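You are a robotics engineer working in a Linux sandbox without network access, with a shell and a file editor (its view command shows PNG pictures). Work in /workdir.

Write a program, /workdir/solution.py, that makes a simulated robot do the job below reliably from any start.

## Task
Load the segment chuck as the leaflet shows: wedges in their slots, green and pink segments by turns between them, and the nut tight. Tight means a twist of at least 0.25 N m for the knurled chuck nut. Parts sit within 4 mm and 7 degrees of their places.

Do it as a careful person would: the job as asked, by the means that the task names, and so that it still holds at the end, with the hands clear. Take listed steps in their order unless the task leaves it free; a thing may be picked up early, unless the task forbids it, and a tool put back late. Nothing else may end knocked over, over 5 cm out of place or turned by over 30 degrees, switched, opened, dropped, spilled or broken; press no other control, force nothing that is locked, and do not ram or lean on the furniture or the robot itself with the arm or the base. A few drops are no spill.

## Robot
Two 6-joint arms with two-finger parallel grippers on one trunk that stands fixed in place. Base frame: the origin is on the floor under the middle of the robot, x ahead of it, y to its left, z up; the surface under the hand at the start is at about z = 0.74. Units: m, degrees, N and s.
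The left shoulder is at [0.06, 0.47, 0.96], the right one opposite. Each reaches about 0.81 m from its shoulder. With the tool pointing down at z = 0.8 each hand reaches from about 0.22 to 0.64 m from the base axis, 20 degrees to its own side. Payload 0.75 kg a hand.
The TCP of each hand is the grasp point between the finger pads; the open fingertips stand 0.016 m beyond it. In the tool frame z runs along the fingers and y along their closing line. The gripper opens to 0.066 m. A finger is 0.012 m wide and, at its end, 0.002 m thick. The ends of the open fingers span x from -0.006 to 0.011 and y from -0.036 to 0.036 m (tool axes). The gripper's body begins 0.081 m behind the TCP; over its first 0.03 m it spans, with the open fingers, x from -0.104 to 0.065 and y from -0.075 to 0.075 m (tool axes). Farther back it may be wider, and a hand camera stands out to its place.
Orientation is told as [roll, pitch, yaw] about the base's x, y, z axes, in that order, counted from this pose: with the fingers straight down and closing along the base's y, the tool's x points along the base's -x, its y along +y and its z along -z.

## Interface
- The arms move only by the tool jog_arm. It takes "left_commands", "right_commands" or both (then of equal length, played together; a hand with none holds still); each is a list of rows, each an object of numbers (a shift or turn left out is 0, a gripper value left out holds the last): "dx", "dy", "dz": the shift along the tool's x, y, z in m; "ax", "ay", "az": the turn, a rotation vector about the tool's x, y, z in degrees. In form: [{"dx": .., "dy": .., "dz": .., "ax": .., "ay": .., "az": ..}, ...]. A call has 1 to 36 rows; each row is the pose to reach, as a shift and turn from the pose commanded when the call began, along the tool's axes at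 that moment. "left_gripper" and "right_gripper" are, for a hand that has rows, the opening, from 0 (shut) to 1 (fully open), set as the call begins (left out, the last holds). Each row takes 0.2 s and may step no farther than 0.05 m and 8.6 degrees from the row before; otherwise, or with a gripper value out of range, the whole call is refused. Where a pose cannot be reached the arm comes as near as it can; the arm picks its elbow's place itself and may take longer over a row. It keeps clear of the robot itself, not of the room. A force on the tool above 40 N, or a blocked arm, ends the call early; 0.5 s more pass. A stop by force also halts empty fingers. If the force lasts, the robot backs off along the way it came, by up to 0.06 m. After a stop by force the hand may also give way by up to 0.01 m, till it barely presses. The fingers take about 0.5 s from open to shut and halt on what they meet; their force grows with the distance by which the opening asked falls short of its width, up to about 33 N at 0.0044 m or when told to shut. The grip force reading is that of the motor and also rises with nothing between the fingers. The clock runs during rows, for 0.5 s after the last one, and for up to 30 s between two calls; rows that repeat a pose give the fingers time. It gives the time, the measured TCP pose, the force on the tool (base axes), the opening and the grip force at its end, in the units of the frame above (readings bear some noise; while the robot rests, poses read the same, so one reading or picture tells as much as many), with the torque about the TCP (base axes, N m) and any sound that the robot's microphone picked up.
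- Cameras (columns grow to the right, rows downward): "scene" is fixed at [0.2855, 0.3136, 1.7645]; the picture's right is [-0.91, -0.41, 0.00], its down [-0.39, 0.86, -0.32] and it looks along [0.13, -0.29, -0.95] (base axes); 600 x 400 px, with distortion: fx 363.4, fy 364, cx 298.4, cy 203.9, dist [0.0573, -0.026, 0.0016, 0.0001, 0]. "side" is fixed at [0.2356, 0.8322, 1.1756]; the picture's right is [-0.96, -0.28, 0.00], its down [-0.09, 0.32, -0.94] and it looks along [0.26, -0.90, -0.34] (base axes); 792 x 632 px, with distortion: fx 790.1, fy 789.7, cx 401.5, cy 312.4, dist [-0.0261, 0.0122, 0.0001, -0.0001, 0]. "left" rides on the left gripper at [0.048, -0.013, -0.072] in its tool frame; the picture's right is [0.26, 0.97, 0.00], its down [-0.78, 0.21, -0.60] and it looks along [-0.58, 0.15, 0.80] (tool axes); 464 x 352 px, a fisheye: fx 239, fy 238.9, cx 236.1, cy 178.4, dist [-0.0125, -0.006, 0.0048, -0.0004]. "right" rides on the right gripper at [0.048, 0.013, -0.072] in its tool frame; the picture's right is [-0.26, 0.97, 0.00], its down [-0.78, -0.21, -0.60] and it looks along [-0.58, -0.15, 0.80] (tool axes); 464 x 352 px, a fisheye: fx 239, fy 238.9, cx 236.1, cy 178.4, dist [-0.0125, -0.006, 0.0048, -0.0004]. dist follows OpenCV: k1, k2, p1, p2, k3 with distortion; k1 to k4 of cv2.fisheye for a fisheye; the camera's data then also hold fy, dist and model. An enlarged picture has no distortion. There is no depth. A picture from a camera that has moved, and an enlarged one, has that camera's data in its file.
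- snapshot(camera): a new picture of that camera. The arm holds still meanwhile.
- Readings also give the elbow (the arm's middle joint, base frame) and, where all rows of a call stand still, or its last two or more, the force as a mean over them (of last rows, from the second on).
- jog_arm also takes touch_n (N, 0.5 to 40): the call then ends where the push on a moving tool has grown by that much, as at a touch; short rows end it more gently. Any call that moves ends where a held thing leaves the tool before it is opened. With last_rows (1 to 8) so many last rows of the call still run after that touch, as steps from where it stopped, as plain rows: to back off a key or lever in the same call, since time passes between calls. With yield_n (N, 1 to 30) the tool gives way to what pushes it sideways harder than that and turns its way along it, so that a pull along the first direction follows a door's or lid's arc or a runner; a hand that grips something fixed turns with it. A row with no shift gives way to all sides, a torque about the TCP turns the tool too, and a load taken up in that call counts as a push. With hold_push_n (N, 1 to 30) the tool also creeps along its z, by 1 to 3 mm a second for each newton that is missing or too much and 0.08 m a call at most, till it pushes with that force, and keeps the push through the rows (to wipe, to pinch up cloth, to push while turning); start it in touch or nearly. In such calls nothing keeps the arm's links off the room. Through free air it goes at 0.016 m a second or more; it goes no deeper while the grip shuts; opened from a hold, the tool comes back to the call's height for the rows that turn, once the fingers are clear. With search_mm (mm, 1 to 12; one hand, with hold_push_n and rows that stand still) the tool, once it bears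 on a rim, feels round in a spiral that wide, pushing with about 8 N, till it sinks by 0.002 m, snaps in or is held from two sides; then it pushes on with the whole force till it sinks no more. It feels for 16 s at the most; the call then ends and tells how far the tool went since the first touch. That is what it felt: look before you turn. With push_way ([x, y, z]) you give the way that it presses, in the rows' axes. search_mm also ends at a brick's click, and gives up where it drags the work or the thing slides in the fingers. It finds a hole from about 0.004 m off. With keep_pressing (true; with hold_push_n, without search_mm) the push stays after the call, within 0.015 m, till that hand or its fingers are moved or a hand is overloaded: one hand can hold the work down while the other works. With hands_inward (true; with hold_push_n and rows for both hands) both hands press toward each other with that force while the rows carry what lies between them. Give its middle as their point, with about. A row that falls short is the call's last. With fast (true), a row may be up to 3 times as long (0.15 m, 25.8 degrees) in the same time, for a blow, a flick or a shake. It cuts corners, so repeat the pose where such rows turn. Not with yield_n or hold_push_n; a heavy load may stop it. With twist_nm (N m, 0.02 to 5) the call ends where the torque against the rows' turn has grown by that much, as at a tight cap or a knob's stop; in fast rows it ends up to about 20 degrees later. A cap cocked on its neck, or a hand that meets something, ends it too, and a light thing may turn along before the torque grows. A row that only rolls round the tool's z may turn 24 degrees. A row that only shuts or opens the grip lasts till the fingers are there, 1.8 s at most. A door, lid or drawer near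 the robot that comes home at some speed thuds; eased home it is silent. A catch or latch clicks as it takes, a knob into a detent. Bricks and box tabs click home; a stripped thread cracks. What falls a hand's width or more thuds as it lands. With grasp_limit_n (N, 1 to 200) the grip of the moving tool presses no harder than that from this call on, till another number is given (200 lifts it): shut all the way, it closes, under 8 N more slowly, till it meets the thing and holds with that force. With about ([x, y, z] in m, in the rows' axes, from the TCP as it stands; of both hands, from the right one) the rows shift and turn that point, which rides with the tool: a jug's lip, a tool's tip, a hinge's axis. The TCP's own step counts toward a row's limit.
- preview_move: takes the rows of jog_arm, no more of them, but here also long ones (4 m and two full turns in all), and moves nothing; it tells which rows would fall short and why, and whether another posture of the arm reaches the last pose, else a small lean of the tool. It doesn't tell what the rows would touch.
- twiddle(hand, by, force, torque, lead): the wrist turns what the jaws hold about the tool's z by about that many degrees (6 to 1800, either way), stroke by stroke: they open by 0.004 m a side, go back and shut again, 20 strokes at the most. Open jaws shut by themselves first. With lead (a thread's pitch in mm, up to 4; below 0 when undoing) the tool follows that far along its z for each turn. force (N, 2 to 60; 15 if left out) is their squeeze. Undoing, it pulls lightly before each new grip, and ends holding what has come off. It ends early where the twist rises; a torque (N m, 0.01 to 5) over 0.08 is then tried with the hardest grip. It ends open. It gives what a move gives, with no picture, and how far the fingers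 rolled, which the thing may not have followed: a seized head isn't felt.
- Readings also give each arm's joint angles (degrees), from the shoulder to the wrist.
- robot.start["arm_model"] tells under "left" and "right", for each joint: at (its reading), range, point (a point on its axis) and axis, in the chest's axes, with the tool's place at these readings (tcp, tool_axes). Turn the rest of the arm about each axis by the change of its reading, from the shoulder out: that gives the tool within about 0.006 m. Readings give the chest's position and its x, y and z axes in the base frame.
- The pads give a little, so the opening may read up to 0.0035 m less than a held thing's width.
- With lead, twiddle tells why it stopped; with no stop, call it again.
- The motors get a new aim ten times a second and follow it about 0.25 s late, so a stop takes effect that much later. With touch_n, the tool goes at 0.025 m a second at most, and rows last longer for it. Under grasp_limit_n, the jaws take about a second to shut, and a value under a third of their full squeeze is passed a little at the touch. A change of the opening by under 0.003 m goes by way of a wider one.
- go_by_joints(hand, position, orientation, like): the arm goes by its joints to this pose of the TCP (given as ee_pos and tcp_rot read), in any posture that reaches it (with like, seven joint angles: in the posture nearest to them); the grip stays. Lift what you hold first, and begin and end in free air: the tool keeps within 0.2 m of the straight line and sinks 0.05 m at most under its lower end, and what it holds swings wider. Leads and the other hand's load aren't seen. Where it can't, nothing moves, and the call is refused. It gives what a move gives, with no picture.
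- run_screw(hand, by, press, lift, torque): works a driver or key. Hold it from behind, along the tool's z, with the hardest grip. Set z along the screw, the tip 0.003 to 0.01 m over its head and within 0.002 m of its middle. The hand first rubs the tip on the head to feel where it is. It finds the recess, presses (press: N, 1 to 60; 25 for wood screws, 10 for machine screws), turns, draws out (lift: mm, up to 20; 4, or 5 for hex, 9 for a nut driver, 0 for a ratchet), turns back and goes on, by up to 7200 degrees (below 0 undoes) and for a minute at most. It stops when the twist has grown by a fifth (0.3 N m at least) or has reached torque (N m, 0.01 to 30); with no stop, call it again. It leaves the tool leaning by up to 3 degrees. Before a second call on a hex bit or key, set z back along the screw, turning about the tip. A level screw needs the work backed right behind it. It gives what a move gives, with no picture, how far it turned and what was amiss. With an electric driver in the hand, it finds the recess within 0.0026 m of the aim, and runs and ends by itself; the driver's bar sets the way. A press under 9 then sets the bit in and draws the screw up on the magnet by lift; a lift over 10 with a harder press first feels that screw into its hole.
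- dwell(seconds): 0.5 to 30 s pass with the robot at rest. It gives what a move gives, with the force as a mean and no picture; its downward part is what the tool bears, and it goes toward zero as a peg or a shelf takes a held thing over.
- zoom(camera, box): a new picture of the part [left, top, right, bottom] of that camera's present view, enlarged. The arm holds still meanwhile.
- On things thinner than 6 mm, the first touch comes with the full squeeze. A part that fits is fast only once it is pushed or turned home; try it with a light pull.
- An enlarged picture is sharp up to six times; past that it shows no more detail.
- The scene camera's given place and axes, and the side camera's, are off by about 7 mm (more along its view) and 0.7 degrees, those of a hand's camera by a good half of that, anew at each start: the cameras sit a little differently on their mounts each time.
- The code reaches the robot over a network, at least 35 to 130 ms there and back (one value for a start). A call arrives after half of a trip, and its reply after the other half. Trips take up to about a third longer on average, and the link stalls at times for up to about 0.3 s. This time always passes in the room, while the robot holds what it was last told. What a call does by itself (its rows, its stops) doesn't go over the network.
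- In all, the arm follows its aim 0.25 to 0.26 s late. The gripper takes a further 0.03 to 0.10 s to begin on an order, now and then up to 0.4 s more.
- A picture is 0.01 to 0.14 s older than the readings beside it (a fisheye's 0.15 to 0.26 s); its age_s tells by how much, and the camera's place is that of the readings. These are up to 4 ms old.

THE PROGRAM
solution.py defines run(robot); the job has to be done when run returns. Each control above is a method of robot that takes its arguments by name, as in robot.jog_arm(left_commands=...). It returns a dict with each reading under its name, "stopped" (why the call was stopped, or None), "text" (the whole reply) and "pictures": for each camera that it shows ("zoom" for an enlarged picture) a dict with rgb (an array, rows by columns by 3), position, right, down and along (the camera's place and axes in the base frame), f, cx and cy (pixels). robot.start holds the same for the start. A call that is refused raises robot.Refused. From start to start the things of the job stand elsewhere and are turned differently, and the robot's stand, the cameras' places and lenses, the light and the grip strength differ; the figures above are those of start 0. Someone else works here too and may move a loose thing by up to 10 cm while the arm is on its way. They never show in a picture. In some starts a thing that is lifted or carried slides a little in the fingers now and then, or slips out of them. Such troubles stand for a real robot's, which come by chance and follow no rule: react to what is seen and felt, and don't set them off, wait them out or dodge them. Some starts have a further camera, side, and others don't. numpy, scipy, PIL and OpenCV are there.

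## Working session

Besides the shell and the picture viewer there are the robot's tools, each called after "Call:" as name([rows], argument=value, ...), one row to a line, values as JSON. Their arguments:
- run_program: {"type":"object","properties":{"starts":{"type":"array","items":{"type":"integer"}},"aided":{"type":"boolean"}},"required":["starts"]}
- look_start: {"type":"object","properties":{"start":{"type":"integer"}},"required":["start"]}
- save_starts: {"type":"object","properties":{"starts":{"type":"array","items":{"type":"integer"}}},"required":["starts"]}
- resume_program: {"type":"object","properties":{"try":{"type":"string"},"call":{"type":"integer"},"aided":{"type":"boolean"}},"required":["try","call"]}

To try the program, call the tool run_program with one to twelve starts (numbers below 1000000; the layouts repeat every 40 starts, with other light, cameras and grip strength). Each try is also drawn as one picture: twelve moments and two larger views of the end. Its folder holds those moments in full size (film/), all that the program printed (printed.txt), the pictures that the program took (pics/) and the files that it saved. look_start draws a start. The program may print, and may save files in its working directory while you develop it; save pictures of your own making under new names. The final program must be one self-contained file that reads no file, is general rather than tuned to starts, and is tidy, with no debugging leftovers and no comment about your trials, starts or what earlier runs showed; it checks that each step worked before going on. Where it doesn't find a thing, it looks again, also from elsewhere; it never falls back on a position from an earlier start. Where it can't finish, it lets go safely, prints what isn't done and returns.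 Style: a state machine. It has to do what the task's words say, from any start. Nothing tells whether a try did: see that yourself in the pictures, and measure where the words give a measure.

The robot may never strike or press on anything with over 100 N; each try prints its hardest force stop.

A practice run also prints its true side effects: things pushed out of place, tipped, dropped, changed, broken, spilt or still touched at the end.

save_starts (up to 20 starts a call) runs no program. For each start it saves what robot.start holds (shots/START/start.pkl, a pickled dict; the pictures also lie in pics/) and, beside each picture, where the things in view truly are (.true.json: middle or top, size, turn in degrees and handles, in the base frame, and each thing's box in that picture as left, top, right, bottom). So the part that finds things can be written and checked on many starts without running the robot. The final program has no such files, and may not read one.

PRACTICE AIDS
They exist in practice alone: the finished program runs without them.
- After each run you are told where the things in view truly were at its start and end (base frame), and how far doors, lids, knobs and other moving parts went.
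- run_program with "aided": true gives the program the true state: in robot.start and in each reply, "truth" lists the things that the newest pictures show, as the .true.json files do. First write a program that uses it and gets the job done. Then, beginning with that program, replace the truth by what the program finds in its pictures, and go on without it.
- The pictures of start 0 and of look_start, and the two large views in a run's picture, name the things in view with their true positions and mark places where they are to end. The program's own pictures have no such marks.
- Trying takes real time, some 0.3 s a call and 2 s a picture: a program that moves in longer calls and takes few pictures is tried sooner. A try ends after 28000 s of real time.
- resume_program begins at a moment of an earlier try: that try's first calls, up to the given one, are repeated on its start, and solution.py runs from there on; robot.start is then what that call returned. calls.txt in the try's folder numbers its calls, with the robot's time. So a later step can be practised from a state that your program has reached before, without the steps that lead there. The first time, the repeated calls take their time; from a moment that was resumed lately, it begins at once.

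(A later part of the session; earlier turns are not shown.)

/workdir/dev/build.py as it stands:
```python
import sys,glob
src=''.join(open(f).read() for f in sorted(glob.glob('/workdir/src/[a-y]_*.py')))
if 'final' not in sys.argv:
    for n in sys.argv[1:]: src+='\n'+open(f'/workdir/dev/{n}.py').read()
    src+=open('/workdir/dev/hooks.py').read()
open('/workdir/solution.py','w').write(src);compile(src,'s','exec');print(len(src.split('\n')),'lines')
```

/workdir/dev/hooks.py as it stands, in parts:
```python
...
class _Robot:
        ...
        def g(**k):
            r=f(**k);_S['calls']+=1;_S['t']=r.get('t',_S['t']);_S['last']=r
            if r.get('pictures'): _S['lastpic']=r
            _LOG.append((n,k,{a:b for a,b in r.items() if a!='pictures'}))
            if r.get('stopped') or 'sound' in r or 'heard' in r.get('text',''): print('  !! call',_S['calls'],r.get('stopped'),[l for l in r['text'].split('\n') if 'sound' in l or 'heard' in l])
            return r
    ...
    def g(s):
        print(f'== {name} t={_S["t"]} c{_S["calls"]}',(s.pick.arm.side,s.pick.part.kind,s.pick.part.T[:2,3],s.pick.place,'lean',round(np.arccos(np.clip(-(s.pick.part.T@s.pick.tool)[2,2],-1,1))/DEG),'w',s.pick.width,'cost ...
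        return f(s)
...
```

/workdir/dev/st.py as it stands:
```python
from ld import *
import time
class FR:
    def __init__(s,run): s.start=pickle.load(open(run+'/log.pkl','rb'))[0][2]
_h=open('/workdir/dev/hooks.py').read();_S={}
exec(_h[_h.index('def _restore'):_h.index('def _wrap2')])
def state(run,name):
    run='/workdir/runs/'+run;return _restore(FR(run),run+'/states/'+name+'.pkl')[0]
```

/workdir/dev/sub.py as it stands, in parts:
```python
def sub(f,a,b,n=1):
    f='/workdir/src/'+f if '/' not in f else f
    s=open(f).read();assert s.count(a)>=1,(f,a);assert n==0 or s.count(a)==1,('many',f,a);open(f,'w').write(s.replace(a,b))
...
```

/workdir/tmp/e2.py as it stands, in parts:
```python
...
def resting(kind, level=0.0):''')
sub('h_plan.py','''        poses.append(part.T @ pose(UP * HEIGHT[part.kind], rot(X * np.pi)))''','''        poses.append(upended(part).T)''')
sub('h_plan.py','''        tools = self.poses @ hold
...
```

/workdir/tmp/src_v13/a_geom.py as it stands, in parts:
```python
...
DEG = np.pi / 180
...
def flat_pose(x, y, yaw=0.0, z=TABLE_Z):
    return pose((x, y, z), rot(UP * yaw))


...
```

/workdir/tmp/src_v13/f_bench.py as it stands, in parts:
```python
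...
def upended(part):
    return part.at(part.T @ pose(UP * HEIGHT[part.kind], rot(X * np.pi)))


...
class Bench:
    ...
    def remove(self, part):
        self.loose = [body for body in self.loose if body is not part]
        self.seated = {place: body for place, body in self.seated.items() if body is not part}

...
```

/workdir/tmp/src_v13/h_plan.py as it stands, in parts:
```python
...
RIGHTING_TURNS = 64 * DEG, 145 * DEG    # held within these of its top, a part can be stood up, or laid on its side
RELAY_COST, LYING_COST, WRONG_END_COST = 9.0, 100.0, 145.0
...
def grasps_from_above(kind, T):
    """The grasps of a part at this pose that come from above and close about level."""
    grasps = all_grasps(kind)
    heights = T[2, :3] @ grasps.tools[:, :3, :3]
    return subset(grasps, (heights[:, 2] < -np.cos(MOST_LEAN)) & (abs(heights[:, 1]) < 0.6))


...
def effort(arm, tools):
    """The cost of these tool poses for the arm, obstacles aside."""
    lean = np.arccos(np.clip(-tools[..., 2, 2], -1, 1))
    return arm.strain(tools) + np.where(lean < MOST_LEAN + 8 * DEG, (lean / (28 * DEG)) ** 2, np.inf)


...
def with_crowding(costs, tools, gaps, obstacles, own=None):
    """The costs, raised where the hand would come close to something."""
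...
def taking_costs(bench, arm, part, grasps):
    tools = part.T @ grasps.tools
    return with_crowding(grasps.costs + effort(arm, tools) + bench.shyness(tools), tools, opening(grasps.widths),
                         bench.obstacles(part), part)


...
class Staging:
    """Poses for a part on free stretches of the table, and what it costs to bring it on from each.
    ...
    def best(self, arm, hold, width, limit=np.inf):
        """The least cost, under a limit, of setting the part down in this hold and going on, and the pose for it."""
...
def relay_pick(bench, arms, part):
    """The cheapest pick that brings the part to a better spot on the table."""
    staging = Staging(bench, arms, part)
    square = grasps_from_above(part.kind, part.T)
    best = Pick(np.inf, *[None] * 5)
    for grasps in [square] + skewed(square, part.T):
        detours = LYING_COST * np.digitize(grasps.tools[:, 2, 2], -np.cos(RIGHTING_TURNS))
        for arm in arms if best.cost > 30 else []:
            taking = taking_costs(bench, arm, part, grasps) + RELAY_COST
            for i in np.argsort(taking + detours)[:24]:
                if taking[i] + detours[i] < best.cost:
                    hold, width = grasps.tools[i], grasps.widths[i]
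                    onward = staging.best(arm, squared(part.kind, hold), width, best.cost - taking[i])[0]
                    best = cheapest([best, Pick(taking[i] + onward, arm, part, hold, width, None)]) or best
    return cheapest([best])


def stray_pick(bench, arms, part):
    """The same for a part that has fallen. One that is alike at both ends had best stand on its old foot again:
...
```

```bash
cd /workdir/dev && cat > t27.py <<'E'
from st import *
j=state('043_start13',sys.argv[1]+'_plan');b=j.bench
part=[p for p in b.loose if p.kind=='collar'][0]
print(part.middle,part.T[:3,2],len(b.mishaps))
T0=part.T
for T in (T0,upended(part).T):
    part.T=T
    st=Staging(b,j.arms,part);g=grasps_from_above('collar',T);turn=np.arccos(-g.tools[:,2,2])/DEG
    arm=j.arms[1];c=taking_costs(b,arm,part,g);e=effort(arm,T@g.tools)
    for t in sorted(set(turn.round())):
        m=turn.round()==t;i=np.flatnonzero(m)[c[m].argmin()]
        tl=T@g.tools[i]
        print(t,m.sum(),'eff',e[m].min().round(1),'take',c[i].round(1),'lean',round(np.arccos(-tl[2,2])/DEG),'onward',np.round(st.best(arm,g.tools[i],g.widths[i])[0],1) if np.isfinite(c[i]) else '')
E
python3 t27.py 183
```

```text
[ 0.36 -0.42  0.76] [-0.31 -0.95  0.01] 0
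40.0 30 eff 3.3 take 3.5 lean 51 onward 110.4
48.0 30 eff 2.3 take 2.4 lean 41 onward 109.2
56.0 30 eff 1.6 take 1.6 lean 33 onward 108.4
64.0 30 eff 1.1 take 1.1 lean 25 onward 107.9
72.0 30 eff 0.8 take 0.9 lean 23 onward 107.5
80.0 30 eff 0.6 take 0.6 lean 18 onward 107.2
88.0 30 eff 0.3 take 0.3 lean 1 onward 107.1
96.0 30 eff 0.3 take 0.3 lean 7 onward 107.0
104.0 30 eff 0.5 take 0.5 lean 15 onward 107.2
112.0 30 eff 0.8 take 0.9 lean 23 onward 107.6
120.0 30 eff 1.4 take 1.4 lean 31 onward 108.1
128.0 30 eff 2.1 take 2.4 lean 39 onward 108.9
136.0 30 eff 3.0 take 3.3 lean 48 onward 109.9
144.0 18 eff 4.1 take 4.8 lean 55 onward 111.1
40.0 18 eff 3.5 take 3.8 lean 52 onward 110.4
48.0 30 eff 2.6 take 2.9 lean 45 onward 109.3
56.0 30 eff 1.7 take 1.9 lean 35 onward 108.5
64.0 30 eff 1.1 take 1.1 lean 27 onward 107.9
72.0 30 eff 0.6 take 0.7 lean 19 onward 107.5
80.0 30 eff 0.3 take 0.4 lean 11 onward 107.2
88.0 30 eff 0.3 take 0.3 lean 3 onward 107.2
96.0 30 eff 0.5 take 0.5 lean 5 onward 107.1
104.0 30 eff 0.7 take 0.7 lean 20 onward 107.2
112.0 30 eff 1.0 take 1.0 lean 21 onward 107.6
120.0 30 eff 1.3 take 1.3 lean 29 onward 108.2
128.0 30 eff 1.9 take 2.0 lean 37 onward 108.9
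136.0 30 eff 2.8 take 2.8 lean 45 onward 109.8
144.0 18 eff 3.8 take 5.9 lean 53 onward 111.0
```

```bash
cd /workdir/dev && python3 - <<'E'
from sub import *
sub('h_plan.py','''        detours = LYING_COST * np.digitize(grasps.tools[:, 2, 2], -np.cos(RIGHTING_TURNS))
''','''        too_low = np.isinf(with_crowding(grasps.costs, flat_pose(0, 0) @ grasps.tools, grasps.widths + 0.012, []))
        detours = LYING_COST * np.maximum(np.digitize(grasps.tools[:, 2, 2], -np.cos(RIGHTING_TURNS)), too_low)
''')
E
cat > t28.py <<'E'
from st import *
for run,c in (('043_start13','183'),('043_start13','120'),('043_start6','143')):
    j=state(run,c+'_plan');b=j.bench
    part=[p for p in b.loose if p.kind=='collar'][0];b.loose.remove(part);b.loose.append(part)
    k=stray_pick(b,j.arms,part);b.loose.remove(part);g=Staging(b,j.arms,part).best(k.arm,k.tool,k.width)[1]
    print(run,c,round(k.cost,1),k.arm.side,round(np.arccos(-(part.T@k.tool)[2,2])/DEG),g[2,2].round(2))
E
python3 t28.py; time python3 t19.py; cat t11.py
```

```text
043_start13 183 19.5 right 51 1.0
043_start13 120 19.7 right 50 1.0
043_start6 143 21.9 right 50 1.0
348 flip [0.35 0.14] |123 l lean 44>46 z0 1.4s |21 l lean 50>40 z1 0.8s OK
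348 rim [0.5  0.24] |117 l lean 9>2 z0 0.9s |20 l lean 50>40 z1 0.8s OK
348 plate [ 0.39 -0.01] |213 r lean 20>20 z-1 1.6s |122 r lean 36>54 z0 1.1s |18 r lean 50>40 z1 0.8s OK
348 collar [ 0.37 -0.46] |18 r lean 43>48 z1 7.7s OK
349 flip [ 0.55 -0.26] |123 r lean 44>46 z0 1.0s |17 r lean 50>40 z1 0.8s OK
349 rim [0.43 0.46] |20 l lean 50>40 z1 0.8s OK
349 plate [ 0.39 -0.02] |214 r lean 20>20 z-1 1.4s |122 r lean 36>54 z0 1.0s |17 r lean 50>40 z1 0.8s OK
349 collar [0.49 0.28] |19 l lean 50>40 z1 9.4s OK
350 flip [ 0.58 -0.05] |124 r lean 44>46 z0 0.9s |18 r lean 50>40 z1 0.8s OK
350 rim [0.51 0.23] |20 l lean 50>40 z1 0.8s OK
350 plate [0.4  0.01] |214 l lean 20>20 z-1 1.5s |123 l lean 36>54 z0 1.0s |20 l lean 50>40 z1 0.8s OK
350 collar [ 0.4  -0.33] |18 r lean 43>48 z1 7.8s OK
351 flip [ 0.48 -0.49] |123 r lean 36>54 z0 0.9s |18 r lean 50>40 z1 0.7s OK
351 rim [ 0.54 -0.45] |18 r lean 50>40 z1 0.8s OK
351 plate [0.38 0.  ] |214 r lean 20>20 z-1 1.4s |123 r lean 36>54 z0 1.0s |18 r lean 50>40 z1 0.7s OK
351 collar [0.36 0.29] |20 l lean 42>48 z1 7.8s OK
352 flip [0.54 0.16] |123 l lean 44>46 z0 0.9s |19 l lean 50>40 z1 0.8s OK
352 rim [0.41 0.37] |19 l lean 54>40 z1 0.7s OK
352 plate [0.33 0.03] NONE
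352 collar [0.6  0.33] |19 l lean 43>48 z1 8.4s OK
353 flip [ 0.55 -0.45] |122 r lean 44>46 z0 0.9s |18 r lean 50>40 z1 0.8s OK
353 rim [0.53 0.47] |117 l lean 5>2 z0 0.8s |19 l lean 50>40 z1 0.8s OK
353 plate [0.39 0.02] NONE
353 collar [ 0.38 -0.24] |19 r lean 43>48 z1 7.7s OK
354 flip [ 0.49 -0.33] |123 r lean 36>54 z0 0.9s |18 r lean 50>40 z1 0.7s OK
354 rim [0.61 0.34] |79 l lean 51>40 z1 0.7s OK
354 plate [ 0.38 -0.06] |215 r lean 20>20 z-1 1.4s |123 r lean 36>54 z0 1.0s |18 r lean 50>40 z1 0.7s OK
354 collar [0.6  0.27] |20 l lean 50>40 z1 7.8s OK
355 flip [0.35 0.19] |123 l lean 36>54 z0 0.9s |27 l lean 50>40 z1 0.7s OK
355 rim [ 0.43 -0.26] |17 r lean 50>40 z1 0.8s OK
355 plate [ 0.38 -0.09] |213 r lean 12>12 z-1 1.4s |122 r lean 36>54 z0 1.0s |17 r lean 50>40 z1 0.8s OK
355 collar [ 0.52 -0.32] |18 r lean 51>40 z1 8.9s OK
356 flip [ 0.49 -0.23] |123 r lean 44>46 z0 0.9s |18 r lean 50>40 z1 0.7s OK
356 rim [0.55 0.22] |22 l lean 50>40 z1 0.8s OK
356 plate [0.39 0.03] NONE
356 collar [ 0.33 -0.43] |19 r lean 43>48 z1 7.4s OK
357 flip [ 0.38 -0.22] |122 r lean 44>46 z0 0.9s |18 r lean 50>40 z1 0.7s OK
357 rim [ 0.62 -0.39] |118 r lean 13>6 z0 0.6s |18 r lean 50>40 z1 0.7s OK
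357 plate [ 0.35 -0.06] NONE
357 collar [ 0.3  -0.29] |18 r lean 51>40 z1 7.0s OK
from st import *
import glob
for run,rec in (('033_start328',286),('033_start330',281),('033_start335',351),('031_start313',401),('026_start277',162)):
    r=state(run,f'{rec}_recover');a=[a for a in r.arms if a.load][0]
    L=pickle.load(open(f'/workdir/runs/{run}/log.pkl','rb'));a.read(L[rec][2])
    n=min(int(f.split('/')[-1].split('_')[0]) for f in glob.glob(f'/workdir/runs/{run}/states/*_plan.pkl') if int(f.split('/')[-1].split('_')[0])>rec)
    j=state(run,f'{n}_plan');b=j.bench;before=b.handled=a.load.at(a.tool@a.load.T)
    for step in range(3):
        S=[p for p in b.loose if not b.stands_free(p)]
        if not S: break
        part=S[0];before=b.handled;fall=(part.middle-before.middle)*(1,1,0);t=time.process_time()
        p=stray_pick(b,j.arms,part)
        print(run,n,part.kind,'mid',part.middle.round(3),'fall',fall.round(3),'top',part.T[:3,2].round(2),'trace',(before.T*part.T)[:3,:3].sum().round(2),p and (round(p.cost,1),p.arm.side,p.width,round(np.arccos(-(part.T@p.tool)[2,2])/DEG)),f'{time.process_time()-t:.1f}s')
        if not p: break
        b.loose.remove(part);hold=squared(part.kind,p.tool);g=Staging(b,j.arms,part).best(p.arm,hold,p.width)[1]
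        print('     ->',g[:3,3].round(2),g[:3,2].round(2),'lean',round(np.arccos(-(g@hold)[2,2])/DEG));b.handled=part.at(g);b.loose.append(part.at(g))
real	1m14.085s
user	2m10.888s
sys	0m4.773s
```

```bash
cd /workdir/dev && (python3 t11.py > ../tmp/a.txt 2>&1 & SRC=/workdir/tmp/src_v12 python3 t11.py > ../tmp/b.txt 2>&1 & wait); diff <(sed 's/ [0-9.]*s$//' ../tmp/a.txt) <(sed 's/ [0-9.]*s$//' ../tmp/b.txt); wc -l ../tmp/a.txt; sed -n 1,30p simplan.py; tail -3 ../tmp/sp_a.txt | cut -c1-200
```

```text
20 ../tmp/a.txt
from ld import *
import time
class FakeRobot:
    def __init__(s,n): s.start=pickle.load(open(f'/workdir/shots/{n}/start.pkl','rb'))
rng=np.random.default_rng(0)
lo,hi=map(int,sys.argv[1:3])
SC=pickle.load(open('/workdir/tmp/scenes.pkl','rb'))
def down(b,arms,pk):
    k=pk.part.kind
    c,T=Staging(b,arms,pk.part).best(pk.arm,squared(k,pk.tool),pk.width);b.loose.append(Body(k,T));return c
for s in (range(lo,hi) if len(sys.argv)==3 else map(int,sys.argv[1:])):
    rng=np.random.default_rng(s+int(os.environ.get('SEED',0))*100);t0=time.time();r=FakeRobot(s);arms=[Arm(r,a) for a in('left','right')]
    for a in arms: a.errors[:6]=rng.uniform(-3.5,3.5,6)*DEG
    B=truth(s);b=Bench();b.chuck=B[0];b.loose=B[1:];b.edge=SC[s][0];b.leaflet=Body('leaflet',SC[s][1]);out=[]
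    for _ in range(8):
        b.lane=[]
        p,dk,bl=plan_drag(b,arms)
        if p is None: break
        b.lane=[b.chuck.at(shifted(b.chuck.T,(p-b.chuck.T[:3,3])*k)) for k in (.25,.5,.75,1)]
        if bl:
            x=bl[0];pk=relay_pick(b,arms,x)
            if not pk: out.append('NOCLEAR');break
            b.loose.remove(x);down(b,arms,pk);out.append(f'<{x.kind} {pk.cost:.0f}>');continue
        pk=dk
        if not pk: out.append('NODRAG');break
        out.append(f'D{pk.arm.side[0]}{np.arccos(-pk.tool[2,2])/DEG:.0f},{pk.cost:.0f},{norm(p-b.chuck.T[:3,3])*100:.0f}cm')
        b.chuck=b.chuck.at(pose(p,b.chuck.T[:3,:3]))
    b.lane=[]
    while (k:=b.next_kind()) and len(out)<30:
        pk=plan_pick(b,arms,k)
17 e0.19 [ 0.35 -0.03] [0.58 0.53] Dl8,3,7cm wR0 wR0 wR0 wR8 wR16 wR16 gL0 gL16 [gL32 w64 c30] gR8 pL8 pL16 pL32 pL16 cR0 nR0 11s
18 e0.31 [ 0.4  -0.03] [0.6  0.56] Dr16,3,11cm wR0 wR0 wR8 wR32 wR16 [wR37 w34 c33] wR24 gL16 gL0 [gL48 w26 c27] gR8 pL0 pL32 pL32 pL16 cR8 nR0 12s
19 e0.26 [ 0.36 -0.02] [0.57 0.54] Dl24,3,5cm wR0 wR0 wR0 wR8 wR16 wR16 gL0 gL16 [gL48 w26 c26] gR16 pL8 pL16 pL24 pL8 cR32 nR0 12s
```

```bash
cd /workdir/dev && (python3 simplan.py 0 20 > ../tmp/sp0.txt 2>&1 & python3 simplan.py 20 40 > ../tmp/sp1.txt 2>&1 & wait); cat ../tmp/sp0.txt ../tmp/sp1.txt | grep -c 'nR\|nL'; cat ../tmp/sp0.txt ../tmp/sp1.txt | grep -v 'n[RL][0-9]* [0-9]*s$' | cut -c1-220; cd ..; awk 'length>120' src/*.py; python3 dev/build.py final; rm -rf tmp/src_v13; cp -r src tmp/src_v13; cp solution.py tmp/final_v13.py; md5sum solution.py; python3 -m pyflakes solution.py 2>&1 | head; sed -n 1,40p solution.py
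```

```text
40
2312 lines
6fb3f6ce60b7363f990dcf1774f30631  solution.py
python3.13: No module named pyflakes
"""Loads the segment chuck: six wedges, green and pink segments by turns, clamp plate, collar and a tight nut.

The scene camera finds the things by colour and outline. The arms' readings are millimetres and degrees off, so
every step is guided by the hand's camera: the known shapes are fitted to the edges in its picture, which tells
where the hand truly is and how a part sits in the fingers. Class Job, at the end, is the state machine.
Lengths are in metres and angles in radians; poses are 4 x 4 matrices in the base frame unless said otherwise.
"""

import itertools
from collections import Counter, namedtuple
from functools import cached_property, lru_cache

import cv2
import numpy as np
from scipy.optimize import linear_sum_assignment
from scipy.spatial.transform import Rotation

MM = 1e-3
DEG = np.pi / 180
X, Y, UP = np.eye(3)
TABLE_Z = 0.74


# ---------------------------------------------------------------- poses

def rot(vector):
    return cv2.Rodrigues(np.asarray(vector, float))[0]


def rot_vector(R):
    return Rotation.from_matrix(R).as_rotvec()


def pose(p=(0, 0, 0), R=None):
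    T = np.eye(4)
    T[:3, 3] = p
    if R is not None:
        T[:3, :3] = R
    return T
```

Call:
run_program(starts=[372,373,374,375,376,377,378,379,380,381,382,383], aided=false)

```text
start 372: the program ran to its end; ended at 1892 s after 1008 calls; force stops 0; side effects: none; picture: runs/044_start372/film.png
truly, at the start (base frame, m): chuck body middle [0.482, 0.037, 0.787], turned 109.0 degrees; brass wedge middle [0.559, -0.168, 0.755], turned -4.0 degrees; coarse grinding segment middle [0.561, 0.232, 0.782], turned -176.0 degrees; brass wedge middle [0.557, -0.238, 0.755], turned 10.0 degrees; fine grinding segment middle [0.346, 0.215, 0.782], turned -161.0 degrees; brass wedge middle [0.625, -0.257, 0.755], turned 0.0 degrees; coarse grinding segment middle [0.604, 0.333, 0.782], turned -170.0 degrees; brass wedge middle [0.463, -0.148, 0.755], turned 1.0 degrees; fine grinding segment middle [0.54, 0.347, 0.782], turned 156.0 degrees; brass wedge middle [0.439, -0.235, 0.755], turned -159.0 degrees; coarse grinding segment middle [0.678, 0.345, 0.782], turned 166.0 degrees; brass wedge middle [0.501, -0.301, 0.755], turned 57.0 degrees; fine grinding segment middle [0.566, 0.48, 0.782], turned -169.0 degrees; clamp plate middle [0.322, 0.334, 0.753], turned 91.0 degrees; thrust collar middle [0.336, -0.302, 0.744], turned 56.0 degrees; knurled chuck nut middle [0.311, -0.24, 0.749], turned 104.0 degrees
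truly, at the end (base frame, m): chuck body middle [0.363, -0.011, 0.787], turned 102.0 degrees; brass wedge middle [0.41, 0.033, 0.771], turned 43.0 degrees; coarse grinding segment middle [0.288, -0.029, 0.798], turned -168.0 degrees; brass wedge middle [0.424, -0.03, 0.771], turned -17.0 degrees; fine grinding segment middle [0.31, 0.045, 0.798], turned 132.0 degrees; brass wedge middle [0.349, 0.052, 0.771], turned 103.0 degrees; coarse grinding segment middle [0.385, 0.062, 0.798], turned 72.0 degrees; brass wedge middle [0.377, -0.073, 0.771], turned -77.0 degrees; fine grinding segment middle [0.438, 0.006, 0.798], turned 13.0 degrees; brass wedge middle [0.316, -0.055, 0.771], turned -137.0 degrees; coarse grinding segment middle [0.416, -0.067, 0.798], turned -47.0 degrees; brass wedge middle [0.301, 0.008, 0.771], turned 163.0 degrees; fine grinding segment middle [0.341, -0.085, 0.798], turned -108.0 degrees; clamp plate middle [0.363, -0.011, 0.799], turned -124.0 degrees; thrust collar middle [0.363, -0.01, 0.816], turned -8.0 degrees; knurled chuck nut middle [0.363, -0.011, 0.83], turned -97.0 degrees
Trouble: the collar does not show as it should.
Trouble: the collar does not show as it should.
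Trouble: the collar does not show as it should.
Trouble: the collar does not show as it should.
Trouble: the collar does not show as it should.
Trouble: the collar does not show as it should.
Done: the nut is tight at 0.39 N m.

start 373: the program ran to its end; ended at 984 s after 643 calls; force stops 0; side effects: none; picture: runs/044_start373/film.png
truly, at the start (base frame, m): chuck body middle [0.435, 0.004, 0.787], turned 168.0 degrees; brass wedge middle [0.484, -0.206, 0.755], turned -3.0 degrees; coarse grinding segment middle [0.535, 0.192, 0.782], turned -159.0 degrees; brass wedge middle [0.525, -0.29, 0.755], turned -25.0 degrees; fine grinding segment middle [0.392, 0.214, 0.782], turned 148.0 degrees; brass wedge middle [0.594, -0.357, 0.755], turned 24.0 degrees; coarse grinding segment middle [0.62, 0.281, 0.782], turned -169.0 degrees; brass wedge middle [0.313, -0.179, 0.755], turned 6.0 degrees; fine grinding segment middle [0.457, 0.301, 0.782], turned 7.0 degrees; brass wedge middle [0.449, -0.283, 0.755], turned -50.0 degrees; coarse grinding segment middle [0.621, 0.37, 0.782], turned -164.0 degrees; brass wedge middle [0.374, -0.24, 0.755], turned 30.0 degrees; fine grinding segment middle [0.405, 0.428, 0.782], turned 176.0 degrees; clamp plate middle [0.277, 0.328, 0.753], turned -108.0 degrees; thrust collar middle [0.571, -0.189, 0.744], turned -178.0 degrees; knurled chuck nut middle [0.339, -0.35, 0.749], turned 79.0 degrees
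truly, at the end (base frame, m): chuck body middle [0.353, 0.023, 0.787], turned 174.0 degrees; brass wedge middle [0.391, 0.074, 0.771], turned 54.0 degrees; coarse grinding segment middle [0.425, 0.054, 0.798], turned 24.0 degrees; brass wedge middle [0.328, 0.081, 0.771], turned 114.0 degrees; fine grinding segment middle [0.362, 0.099, 0.798], turned 84.0 degrees; brass wedge middle [0.417, 0.015, 0.771], turned -6.0 degrees; coarse grinding segment middle [0.345, -0.055, 0.798], turned -97.0 degrees; brass wedge middle [0.379, -0.037, 0.771], turned -67.0 degrees; fine grinding segment middle [0.415, -0.024, 0.798], turned -36.0 degrees; brass wedge middle [0.316, -0.03, 0.771], turned -125.0 degrees; coarse grinding segment middle [0.292, 0.068, 0.798], turned 144.0 degrees; brass wedge middle [0.291, 0.029, 0.771], turned 174.0 degrees; fine grinding segment middle [0.283, -0.01, 0.798], turned -156.0 degrees; clamp plate middle [0.353, 0.022, 0.799], turned 3.0 degrees; thrust collar middle [0.354, 0.023, 0.816], turned -159.0 degrees; knurled chuck nut middle [0.353, 0.023, 0.83], turned -78.0 degrees
Trouble: the wedge does not show as it should.
Trouble: the left arm stopped in row 15 (left hand): the held thing left the tool; the commanded pose is now the measured one.
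Done: the nut is tight at 0.43 N m.

start 374: the program ran to its end; ended at 960 s after 618 calls; force stops 0; side effects: none; picture: runs/044_start374/film.png
truly, at the start (base frame, m): chuck body middle [0.412, -0.091, 0.787], turned -86.0 degrees; brass wedge middle [0.487, -0.286, 0.755], turned -33.0 degrees; coarse grinding segment middle [0.476, 0.088, 0.782], turned 167.0 degrees; brass wedge middle [0.618, -0.333, 0.755], turned -14.0 degrees; fine grinding segment middle [0.323, 0.102, 0.782], turned -158.0 degrees; brass wedge middle [0.544, -0.43, 0.755], turned 25.0 degrees; coarse grinding segment middle [0.525, 0.2, 0.782], turned -162.0 degrees; brass wedge middle [0.366, -0.258, 0.755], turned -136.0 degrees; fine grinding segment middle [0.409, 0.09, 0.782], turned 152.0 degrees; brass wedge middle [0.436, -0.351, 0.755], turned -28.0 degrees; coarse grinding segment middle [0.533, 0.313, 0.782], turned -147.0 degrees; brass wedge middle [0.39, -0.482, 0.755], turned -2.0 degrees; fine grinding segment middle [0.445, 0.322, 0.782], turned 176.0 degrees; clamp plate middle [0.323, 0.277, 0.753], turned -70.0 degrees; thrust collar middle [0.309, -0.444, 0.744], turned -65.0 degrees; knurled chuck nut middle [0.325, -0.358, 0.749], turned 34.0 degrees
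truly, at the end (base frame, m): chuck body middle [0.361, -0.053, 0.787], turned -84.0 degrees; brass wedge middle [0.419, -0.079, 0.771], turned -24.0 degrees; coarse grinding segment middle [0.329, -0.124, 0.798], turned -114.0 degrees; brass wedge middle [0.353, 0.011, 0.771], turned 97.0 degrees; fine grinding segment middle [0.406, -0.116, 0.798], turned -53.0 degrees; brass wedge middle [0.413, -0.016, 0.771], turned 36.0 degrees; coarse grinding segment middle [0.316, 0.009, 0.798], turned 127.0 degrees; brass wedge middle [0.309, -0.092, 0.771], turned -144.0 degrees; fine grinding segment middle [0.284, -0.063, 0.798], turned -174.0 degrees; brass wedge middle [0.367, -0.117, 0.771], turned -85.0 degrees; coarse grinding segment middle [0.438, -0.045, 0.798], turned 6.0 degrees; brass wedge middle [0.303, -0.028, 0.771], turned 156.0 degrees; fine grinding segment middle [0.392, 0.017, 0.798], turned 66.0 degrees; clamp plate middle [0.361, -0.054, 0.799], turned 0.0 degrees; thrust collar middle [0.361, -0.053, 0.816], turned 118.0 degrees; knurled chuck nut middle [0.361, -0.053, 0.83], turned 90.0 degrees
Done: the nut is tight at 0.56 N m.

start 375: the program ran to its end; ended at 1065 s after 643 calls; force stops 0; side effects: none; picture: runs/044_start375/film.png
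truly, at the start (base frame, m): chuck body middle [0.443, -0.002, 0.787], turned -96.0 degrees; brass wedge middle [0.53, -0.194, 0.755], turned 76.0 degrees; coarse grinding segment middle [0.511, 0.184, 0.782], turned -153.0 degrees; brass wedge middle [0.594, -0.196, 0.755], turned 30.0 degrees; fine grinding segment middle [0.43, 0.167, 0.782], turned 165.0 degrees; brass wedge middle [0.478, -0.397, 0.755], turned -15.0 degrees; coarse grinding segment middle [0.574, 0.275, 0.782], turned -170.0 degrees; brass wedge middle [0.4, -0.157, 0.755], turned 11.0 degrees; fine grinding segment middle [0.403, 0.269, 0.782], turned -97.0 degrees; brass wedge middle [0.502, -0.3, 0.755], turned 17.0 degrees; coarse grinding segment middle [0.54, 0.424, 0.782], turned -105.0 degrees; brass wedge middle [0.424, -0.283, 0.755], turned 14.0 degrees; fine grinding segment middle [0.396, 0.41, 0.782], turned -164.0 degrees; clamp plate middle [0.275, 0.207, 0.753], turned -96.0 degrees; thrust collar middle [0.28, -0.312, 0.744], turned 54.0 degrees; knurled chuck nut middle [0.348, -0.336, 0.749], turned 142.0 degrees
truly, at the end (base frame, m): chuck body middle [0.38, -0.017, 0.787], turned -101.0 degrees; brass wedge middle [0.44, 0.003, 0.771], turned 19.0 degrees; coarse grinding segment middle [0.355, 0.055, 0.798], turned 109.0 degrees; brass wedge middle [0.331, 0.025, 0.771], turned 138.0 degrees; fine grinding segment middle [0.406, -0.09, 0.798], turned -70.0 degrees; brass wedge middle [0.32, -0.038, 0.771], turned -160.0 degrees; coarse grinding segment middle [0.33, -0.076, 0.798], turned -131.0 degrees; brass wedge middle [0.368, -0.079, 0.771], turned -100.0 degrees; fine grinding segment middle [0.305, -0.003, 0.798], turned 169.0 degrees; brass wedge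 middle [0.429, -0.059, 0.771], turned -41.0 degrees; coarse grinding segment middle [0.456, -0.032, 0.798], turned -11.0 degrees; brass wedge middle [0.392, 0.045, 0.771], turned 79.0 degrees; fine grinding segment middle [0.43, 0.04, 0.798], turned 49.0 degrees; clamp plate middle [0.38, -0.018, 0.799], turned 34.0 degrees; thrust collar middle [0.38, -0.017, 0.816], turned -63.0 degrees; knurled chuck nut middle [0.38, -0.017, 0.83], turned 102.0 degrees
Trouble: the right arm stopped in row 20 (right hand): the held thing left the tool; the commanded pose is now the measured one.
Trouble: the wedge does not show as it should.
Done: the nut is tight at 0.45 N m.

start 376: the program ran to its end; ended at 926 s after 565 calls; force stops 0; side effects: none; picture: runs/044_start376/film.png
truly, at the start (base frame, m): chuck body middle [0.398, 0.029, 0.787], turned 177.0 degrees; brass wedge middle [0.553, -0.149, 0.755], turned -5.0 degrees; coarse grinding segment middle [0.549, 0.212, 0.782], turned 180.0 degrees; brass wedge middle [0.538, -0.198, 0.755], turned -169.0 degrees; fine grinding segment middle [0.47, 0.204, 0.782], turned 175.0 degrees; brass wedge middle [0.635, -0.288, 0.755], turned -180.0 degrees; coarse grinding segment middle [0.592, 0.359, 0.782], turned -128.0 degrees; brass wedge middle [0.478, -0.134, 0.755], turned 9.0 degrees; fine grinding segment middle [0.495, 0.3, 0.782], turned 160.0 degrees; brass wedge middle [0.552, -0.087, 0.755], turned -97.0 degrees; coarse grinding segment middle [0.542, 0.48, 0.782], turned -148.0 degrees; brass wedge middle [0.449, -0.222, 0.755], turned 88.0 degrees; fine grinding segment middle [0.529, 0.383, 0.782], turned 178.0 degrees; clamp plate middle [0.37, 0.408, 0.753], turned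 -150.0 degrees; thrust collar middle [0.404, -0.14, 0.744], turned 64.0 degrees; knurled chuck nut middle [0.438, -0.312, 0.749], turned 113.0 degrees
truly, at the end (base frame, m): chuck body middle [0.362, -0.005, 0.787], turned 176.0 degrees; brass wedge middle [0.398, 0.049, 0.771], turned 56.0 degrees; coarse grinding segment middle [0.358, -0.082, 0.798], turned -93.0 degrees; brass wedge middle [0.299, 0.0, 0.771], turned 176.0 degrees; fine grinding segment middle [0.427, -0.047, 0.798], turned -34.0 degrees; brass wedge middle [0.327, -0.057, 0.771], turned -123.0 degrees; coarse grinding segment middle [0.298, 0.038, 0.798], turned 146.0 degrees; brass wedge middle [0.426, -0.009, 0.771], turned -3.0 degrees; fine grinding segment middle [0.369, 0.072, 0.798], turned 86.0 degrees; brass wedge middle [0.391, -0.062, 0.771], turned -63.0 degrees; coarse grinding segment middle [0.432, 0.029, 0.798], turned 26.0 degrees; brass wedge middle [0.335, 0.053, 0.771], turned 117.0 degrees; fine grinding segment middle [0.294, -0.038, 0.798], turned -154.0 degrees; clamp plate middle [0.362, -0.005, 0.799], turned -109.0 degrees; thrust collar middle [0.363, -0.004, 0.816], turned 28.0 degrees; knurled chuck nut middle [0.362, -0.005, 0.83], turned -156.0 degrees
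Trouble: the wedge does not show as it should.
Done: the nut is tight at 0.46 N m.

start 377: the program ran to its end; ended at 1029 s after 622 calls; force stops 0; side effects: none; picture: runs/044_start377/film.png
truly, at the start (base frame, m): chuck body middle [0.367, -0.099, 0.787], turned -137.0 degrees; brass wedge middle [0.552, -0.196, 0.755], turned -14.0 degrees; coarse grinding segment middle [0.521, 0.1, 0.782], turned 150.0 degrees; brass wedge middle [0.537, -0.382, 0.755], turned -21.0 degrees; fine grinding segment middle [0.416, 0.095, 0.782], turned -146.0 degrees; brass wedge middle [0.537, -0.447, 0.755], turned 31.0 degrees; coarse grinding segment middle [0.605, 0.082, 0.782], turned 163.0 degrees; brass wedge middle [0.418, -0.288, 0.755], turned 38.0 degrees; fine grinding segment middle [0.463, 0.205, 0.782], turned -160.0 degrees; brass wedge middle [0.335, -0.363, 0.755], turned 4.0 degrees; coarse grinding segment middle [0.584, 0.291, 0.782], turned -174.0 degrees; brass wedge middle [0.46, -0.469, 0.755], turned 11.0 degrees; fine grinding segment middle [0.449, 0.314, 0.782], turned 151.0 degrees; clamp plate middle [0.289, 0.205, 0.753], turned -80.0 degrees; thrust collar middle [0.502, -0.542, 0.744], turned 171.0 degrees; knurled chuck nut middle [0.453, -0.389, 0.749], turned 84.0 degrees
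truly, at the end (base frame, m): chuck body middle [0.339, -0.024, 0.787], turned -136.0 degrees; brass wedge middle [0.323, 0.038, 0.771], turned 105.0 degrees; coarse grinding segment middle [0.264, -0.044, 0.798], turned -166.0 degrees; brass wedge middle [0.384, 0.022, 0.771], turned 45.0 degrees; fine grinding segment middle [0.285, 0.031, 0.798], turned 134.0 degrees; brass wedge middle [0.293, -0.068, 0.771], turned -135.0 degrees; coarse grinding segment middle [0.394, -0.078, 0.798], turned -45.0 degrees; brass wedge middle [0.355, -0.086, 0.771], turned -76.0 degrees; fine grinding segment middle [0.318, -0.098, 0.798], turned -106.0 degrees; brass wedge middle [0.277, -0.006, 0.771], turned 164.0 degrees; coarse grinding segment middle [0.359, 0.05, 0.798], turned 74.0 degrees; brass wedge middle [0.401, -0.041, 0.771], turned -15.0 degrees; fine grinding segment middle [0.413, -0.005, 0.798], turned 14.0 degrees; clamp plate middle [0.338, -0.024, 0.799], turned 13.0 degrees; thrust collar middle [0.339, -0.023, 0.816], turned -121.0 degrees; knurled chuck nut middle [0.339, -0.024, 0.83], turned -90.0 degrees
Trouble: the left arm stopped in row 9 (left hand): the held thing left the tool; the commanded pose is now the measured one.
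Done: the nut is tight at 0.39 N m.

start 378: the program ran to its end; ended at 1161 s after 688 calls; force stops 0; side effects: none; picture: runs/044_start378/film.png
truly, at the start (base frame, m): chuck body middle [0.495, 0.025, 0.787], turned -84.0 degrees; brass wedge middle [0.631, -0.154, 0.755], turned -6.0 degrees; coarse grinding segment middle [0.618, 0.187, 0.782], turned 178.0 degrees; brass wedge middle [0.621, -0.258, 0.755], turned -61.0 degrees; fine grinding segment middle [0.568, 0.198, 0.782], turned -168.0 degrees; brass wedge middle [0.74, -0.299, 0.755], turned -36.0 degrees; coarse grinding segment middle [0.612, 0.309, 0.782], turned -165.0 degrees; brass wedge middle [0.472, -0.202, 0.755], turned -21.0 degrees; fine grinding segment middle [0.514, 0.302, 0.782], turned 179.0 degrees; brass wedge middle [0.397, -0.158, 0.755], turned -19.0 degrees; coarse grinding segment middle [0.64, 0.403, 0.782], turned -39.0 degrees; brass wedge middle [0.506, -0.371, 0.755], turned 131.0 degrees; fine grinding segment middle [0.544, 0.41, 0.782], turned 159.0 degrees; clamp plate middle [0.4, 0.308, 0.753], turned 139.0 degrees; thrust collar middle [0.365, -0.229, 0.744], turned 166.0 degrees; knurled chuck nut middle [0.495, -0.279, 0.749], turned 75.0 degrees
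truly, at the end (base frame, m): chuck body middle [0.387, -0.03, 0.787], turned -89.0 degrees; brass wedge middle [0.444, -0.06, 0.771], turned -28.0 degrees; coarse grinding segment middle [0.465, -0.028, 0.798], turned 1.0 degrees; brass wedge middle [0.387, 0.034, 0.771], turned 91.0 degrees; fine grinding segment middle [0.429, -0.095, 0.798], turned -58.0 degrees; brass wedge middle [0.443, 0.003, 0.771], turned 31.0 degrees; coarse grinding segment middle [0.347, 0.036, 0.798], turned 121.0 degrees; brass wedge middle [0.331, 0.001, 0.771], turned 151.0 degrees; fine grinding segment middle [0.31, -0.033, 0.798], turned -179.0 degrees; brass wedge middle [0.389, -0.094, 0.771], turned -88.0 degrees; coarse grinding segment middle [0.35, -0.098, 0.798], turned -119.0 degrees; brass wedge middle [0.334, -0.063, 0.771], turned -148.0 degrees; fine grinding segment middle [0.425, 0.036, 0.798], turned 61.0 degrees; clamp plate middle [0.387, -0.031, 0.799], turned -177.0 degrees; thrust collar middle [0.388, -0.031, 0.816], turned 104.0 degrees; knurled chuck nut middle [0.387, -0.03, 0.83], turned 140.0 degrees
Trouble: the wedge does not show as it should.
Done: the nut is tight at 0.44 N m.

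start 379: the program ran to its end; ended at 1289 s after 853 calls; force stops 0; side effects: none; picture: runs/044_start379/film.png
truly, at the start (base frame, m): chuck body middle [0.4, -0.047, 0.787], turned -110.0 degrees; brass wedge middle [0.553, -0.227, 0.755], turned -31.0 degrees; coarse grinding segment middle [0.566, 0.059, 0.782], turned 172.0 degrees; brass wedge middle [0.637, -0.329, 0.755], turned -26.0 degrees; fine grinding segment middle [0.483, 0.146, 0.782], turned -173.0 degrees; brass wedge middle [0.456, -0.458, 0.755], turned -18.0 degrees; coarse grinding segment middle [0.633, 0.24, 0.782], turned -121.0 degrees; brass wedge middle [0.369, -0.221, 0.755], turned 24.0 degrees; fine grinding segment middle [0.422, 0.129, 0.782], turned 179.0 degrees; brass wedge middle [0.444, -0.312, 0.755], turned -3.0 degrees; coarse grinding segment middle [0.534, 0.342, 0.782], turned -154.0 degrees; brass wedge middle [0.494, -0.388, 0.755], turned 22.0 degrees; fine grinding segment middle [0.464, 0.321, 0.782], turned 176.0 degrees; clamp plate middle [0.355, 0.286, 0.753], turned -140.0 degrees; thrust collar middle [0.716, -0.393, 0.744], turned -89.0 degrees; knurled chuck nut middle [0.332, -0.313, 0.749], turned 82.0 degrees
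truly, at the end (base frame, m): chuck body middle [0.366, -0.013, 0.787], turned -109.0 degrees; brass wedge middle [0.429, -0.001, 0.771], turned 11.0 degrees; coarse grinding segment middle [0.381, -0.088, 0.798], turned -79.0 degrees; brass wedge middle [0.387, 0.048, 0.771], turned 71.0 degrees; fine grinding segment middle [0.309, -0.065, 0.798], turned -139.0 degrees; brass wedge middle [0.408, -0.062, 0.771], turned -49.0 degrees; coarse grinding segment middle [0.293, 0.01, 0.798], turned 162.0 degrees; brass wedge middle [0.303, -0.026, 0.771], turned -168.0 degrees; fine grinding segment middle [0.351, 0.062, 0.798], turned 101.0 degrees; brass wedge middle [0.346, -0.073, 0.771], turned -108.0 degrees; coarse grinding segment middle [0.425, 0.037, 0.798], turned 41.0 degrees; brass wedge middle [0.323, 0.035, 0.771], turned 131.0 degrees; fine grinding segment middle [0.44, -0.037, 0.798], turned -19.0 degrees; clamp plate middle [0.365, -0.013, 0.799], turned 121.0 degrees; thrust collar middle [0.366, -0.012, 0.816], turned -67.0 degrees; knurled chuck nut middle [0.366, -0.013, 0.83], turned 151.0 degrees
Trouble: the wedge does not show as it should.
Done: the nut is tight at 0.38 N m.

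start 380: the program ran to its end; ended at 839 s after 496 calls; force stops 0; side effects: none; picture: runs/044_start380/film.png
truly, at the start (base frame, m): chuck body middle [0.4, -0.096, 0.787], turned -173.0 degrees; brass wedge middle [0.538, -0.28, 0.755], turned -22.0 degrees; coarse grinding segment middle [0.562, 0.104, 0.782], turned 32.0 degrees; brass wedge middle [0.479, -0.374, 0.755], turned 22.0 degrees; fine grinding segment middle [0.352, 0.12, 0.782], turned 174.0 degrees; brass wedge middle [0.544, -0.458, 0.755], turned -5.0 degrees; coarse grinding segment middle [0.522, 0.185, 0.782], turned -122.0 degrees; brass wedge middle [0.452, -0.304, 0.755], turned 49.0 degrees; fine grinding segment middle [0.444, 0.19, 0.782], turned -166.0 degrees; brass wedge middle [0.296, -0.296, 0.755], turned 7.0 degrees; coarse grinding segment middle [0.517, 0.264, 0.782], turned 176.0 degrees; brass wedge middle [0.439, -0.476, 0.755], turned -30.0 degrees; fine grinding segment middle [0.447, 0.312, 0.782], turned 158.0 degrees; clamp plate middle [0.31, 0.264, 0.753], turned 33.0 degrees; thrust collar middle [0.596, -0.367, 0.744], turned 23.0 degrees; knurled chuck nut middle [0.332, -0.401, 0.749], turned 73.0 degrees
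truly, at the end (base frame, m): chuck body middle [0.345, -0.032, 0.787], turned -172.0 degrees; brass wedge middle [0.369, 0.027, 0.771], turned 68.0 degrees; coarse grinding segment middle [0.417, -0.061, 0.798], turned -22.0 degrees; brass wedge middle [0.385, -0.082, 0.771], turned -52.0 degrees; fine grinding segment middle [0.356, -0.109, 0.798], turned -82.0 degrees; brass wedge middle [0.306, 0.018, 0.771], turned 127.0 degrees; coarse grinding segment middle [0.285, -0.081, 0.798], turned -142.0 degrees; brass wedge middle [0.409, -0.024, 0.771], turned 8.0 degrees; fine grinding segment middle [0.274, -0.003, 0.798], turned 158.0 degrees; brass wedge middle [0.282, -0.041, 0.771], turned -172.0 degrees; coarse grinding segment middle [0.335, 0.043, 0.798], turned 98.0 degrees; brass wedge middle [0.322, -0.091, 0.771], turned -112.0 degrees; fine grinding segment middle [0.407, 0.014, 0.798], turned 38.0 degrees; clamp plate middle [0.345, -0.033, 0.799], turned 119.0 degrees; thrust collar middle [0.345, -0.032, 0.816], turned 76.0 degrees; knurled chuck nut middle [0.345, -0.032, 0.83], turned 3.0 degrees
Done: the nut is tight at 0.50 N m.

start 381: the program ran to its end; ended at 829 s after 511 calls; force stops 0; side effects: none; picture: runs/044_start381/film.png
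truly, at the start (base frame, m): chuck body middle [0.444, -0.088, 0.787], turned 111.0 degrees; brass wedge middle [0.559, -0.294, 0.755], turned 58.0 degrees; coarse grinding segment middle [0.621, 0.052, 0.782], turned -168.0 degrees; brass wedge middle [0.636, -0.348, 0.755], turned -143.0 degrees; fine grinding segment middle [0.479, 0.101, 0.782], turned -176.0 degrees; brass wedge middle [0.59, -0.478, 0.755], turned -1.0 degrees; coarse grinding segment middle [0.592, 0.16, 0.782], turned -171.0 degrees; brass wedge middle [0.455, -0.284, 0.755], turned 10.0 degrees; fine grinding segment middle [0.535, 0.195, 0.782], turned 168.0 degrees; brass wedge middle [0.462, -0.366, 0.755], turned 7.0 degrees; coarse grinding segment middle [0.609, 0.245, 0.782], turned -91.0 degrees; brass wedge middle [0.492, -0.426, 0.755], turned -29.0 degrees; fine grinding segment middle [0.34, 0.296, 0.782], turned 154.0 degrees; clamp plate middle [0.365, 0.148, 0.753], turned 28.0 degrees; thrust collar middle [0.358, -0.523, 0.744], turned 54.0 degrees; knurled chuck nut middle [0.31, -0.359, 0.749], turned -164.0 degrees
truly, at the end (base frame, m): chuck body middle [0.358, -0.026, 0.787], turned 113.0 degrees; brass wedge middle [0.333, 0.033, 0.771], turned 114.0 degrees; coarse grinding segment middle [0.42, -0.073, 0.798], turned -37.0 degrees; brass wedge middle [0.383, -0.084, 0.771], turned -67.0 degrees; fine grinding segment middle [0.295, 0.02, 0.798], turned 144.0 degrees; brass wedge middle [0.396, 0.026, 0.771], turned 54.0 degrees; coarse grinding segment middle [0.287, -0.058, 0.798], turned -157.0 degrees; brass wedge middle [0.422, -0.035, 0.771], turned -7.0 degrees; fine grinding segment middle [0.35, -0.104, 0.798], turned -96.0 degrees; brass wedge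 middle [0.294, -0.018, 0.771], turned 174.0 degrees; coarse grinding segment middle [0.367, 0.051, 0.798], turned 83.0 degrees; brass wedge middle [0.32, -0.078, 0.771], turned -126.0 degrees; fine grinding segment middle [0.43, 0.003, 0.798], turned 23.0 degrees; clamp plate middle [0.358, -0.027, 0.799], turned 69.0 degrees; thrust collar middle [0.358, -0.027, 0.816], turned -112.0 degrees; knurled chuck nut middle [0.358, -0.026, 0.83], turned -51.0 degrees
Done: the nut is tight at 0.45 N m.

start 382: the program ran to its end; ended at 1093 s after 674 calls; force stops 0; side effects: none; picture: runs/044_start382/film.png
truly, at the start (base frame, m): chuck body middle [0.456, -0.005, 0.787], turned -28.0 degrees; brass wedge middle [0.642, -0.165, 0.755], turned 121.0 degrees; coarse grinding segment middle [0.529, 0.181, 0.782], turned -174.0 degrees; brass wedge middle [0.623, -0.277, 0.755], turned 33.0 degrees; fine grinding segment middle [0.451, 0.191, 0.782], turned -167.0 degrees; brass wedge middle [0.504, -0.4, 0.755], turned -16.0 degrees; coarse grinding segment middle [0.545, 0.263, 0.782], turned 39.0 degrees; brass wedge middle [0.471, -0.201, 0.755], turned -7.0 degrees; fine grinding segment middle [0.485, 0.278, 0.782], turned -179.0 degrees; brass wedge middle [0.56, -0.296, 0.755], turned 94.0 degrees; coarse grinding segment middle [0.687, 0.387, 0.782], turned -177.0 degrees; brass wedge middle [0.473, -0.338, 0.755], turned 21.0 degrees; fine grinding segment middle [0.485, 0.406, 0.782], turned -144.0 degrees; clamp plate middle [0.358, 0.405, 0.753], turned -31.0 degrees; thrust collar middle [0.321, -0.283, 0.744], turned -131.0 degrees; knurled chuck nut middle [0.386, -0.2, 0.749], turned 84.0 degrees
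truly, at the end (base frame, m): chuck body middle [0.357, -0.017, 0.787], turned -29.0 degrees; brass wedge middle [0.413, 0.015, 0.771], turned 31.0 degrees; coarse grinding segment middle [0.32, -0.085, 0.798], turned -119.0 degrees; brass wedge middle [0.357, 0.047, 0.771], turned 91.0 degrees; fine grinding segment middle [0.28, -0.02, 0.798], turned -179.0 degrees; brass wedge middle [0.303, -0.051, 0.771], turned -149.0 degrees; coarse grinding segment middle [0.435, -0.016, 0.798], turned 1.0 degrees; brass wedge middle [0.302, 0.014, 0.771], turned 151.0 degrees; fine grinding segment middle [0.395, 0.05, 0.798], turned 61.0 degrees; brass wedge middle [0.414, -0.048, 0.771], turned -29.0 degrees; coarse grinding segment middle [0.318, 0.048, 0.798], turned 121.0 degrees; brass wedge middle [0.358, -0.082, 0.771], turned -89.0 degrees; fine grinding segment middle [0.398, -0.082, 0.798], turned -59.0 degrees; clamp plate middle [0.357, -0.018, 0.799], turned 153.0 degrees; thrust collar middle [0.357, -0.017, 0.816], turned 33.0 degrees; knurled chuck nut middle [0.357, -0.017, 0.83], turned -71.0 degrees
Trouble: the right arm stopped in row 4 (right hand): the held thing left the tool; the commanded pose is now the measured one.
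Done: the nut is tight at 0.49 N m.

start 383: the program ran to its end; ended at 1075 s after 651 calls; force stops 0; side effects: none; picture: runs/044_start383/film.png
truly, at the start (base frame, m): chuck body middle [0.546, -0.062, 0.787], turned -84.0 degrees; brass wedge middle [0.603, -0.256, 0.755], turned -27.0 degrees; coarse grinding segment middle [0.661, 0.132, 0.782], turned 178.0 degrees; brass wedge middle [0.678, -0.27, 0.755], turned 2.0 degrees; fine grinding segment middle [0.496, 0.148, 0.782], turned 151.0 degrees; brass wedge middle [0.64, -0.438, 0.755], turned 14.0 degrees; coarse grinding segment middle [0.566, 0.211, 0.782], turned 166.0 degrees; brass wedge middle [0.393, -0.224, 0.755], turned 14.0 degrees; fine grinding segment middle [0.501, 0.234, 0.782], turned 178.0 degrees; brass wedge middle [0.501, -0.335, 0.755], turned -45.0 degrees; coarse grinding segment middle [0.682, 0.269, 0.782], turned -159.0 degrees; brass wedge middle [0.605, -0.344, 0.755], turned -34.0 degrees; fine grinding segment middle [0.567, 0.344, 0.782], turned 86.0 degrees; clamp plate middle [0.35, 0.182, 0.753], turned 38.0 degrees; thrust collar middle [0.692, -0.17, 0.744], turned -16.0 degrees; knurled chuck nut middle [0.381, -0.332, 0.749], turned 99.0 degrees
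truly, at the end (base frame, m): chuck body middle [0.384, -0.006, 0.787], turned -85.0 degrees; brass wedge middle [0.443, -0.032, 0.771], turned -24.0 degrees; coarse grinding segment middle [0.43, -0.068, 0.798], turned -54.0 degrees; brass wedge middle [0.436, 0.032, 0.771], turned 36.0 degrees; fine grinding segment middle [0.34, 0.057, 0.798], turned 125.0 degrees; brass wedge middle [0.378, 0.057, 0.771], turned 96.0 degrees; coarse grinding segment middle [0.415, 0.065, 0.798], turned 66.0 degrees; brass wedge middle [0.39, -0.069, 0.771], turned -84.0 degrees; fine grinding segment middle [0.353, -0.077, 0.798], turned -114.0 degrees; brass wedge middle [0.331, -0.043, 0.771], turned -145.0 degrees; coarse grinding segment middle [0.307, -0.013, 0.798], turned -175.0 degrees; brass wedge middle [0.326, 0.021, 0.771], turned 156.0 degrees; fine grinding segment middle [0.461, 0.001, 0.798], turned 6.0 degrees; clamp plate middle [0.385, -0.006, 0.799], turned 127.0 degrees; thrust collar middle [0.385, -0.005, 0.816], turned -17.0 degrees; knurled chuck nut middle [0.384, -0.006, 0.83], turned 0.0 degrees
Trouble: the right arm stopped in row 9 (right hand): the held thing left the tool; the commanded pose is now the measured one.
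Done: the nut is tight at 0.46 N m.
```

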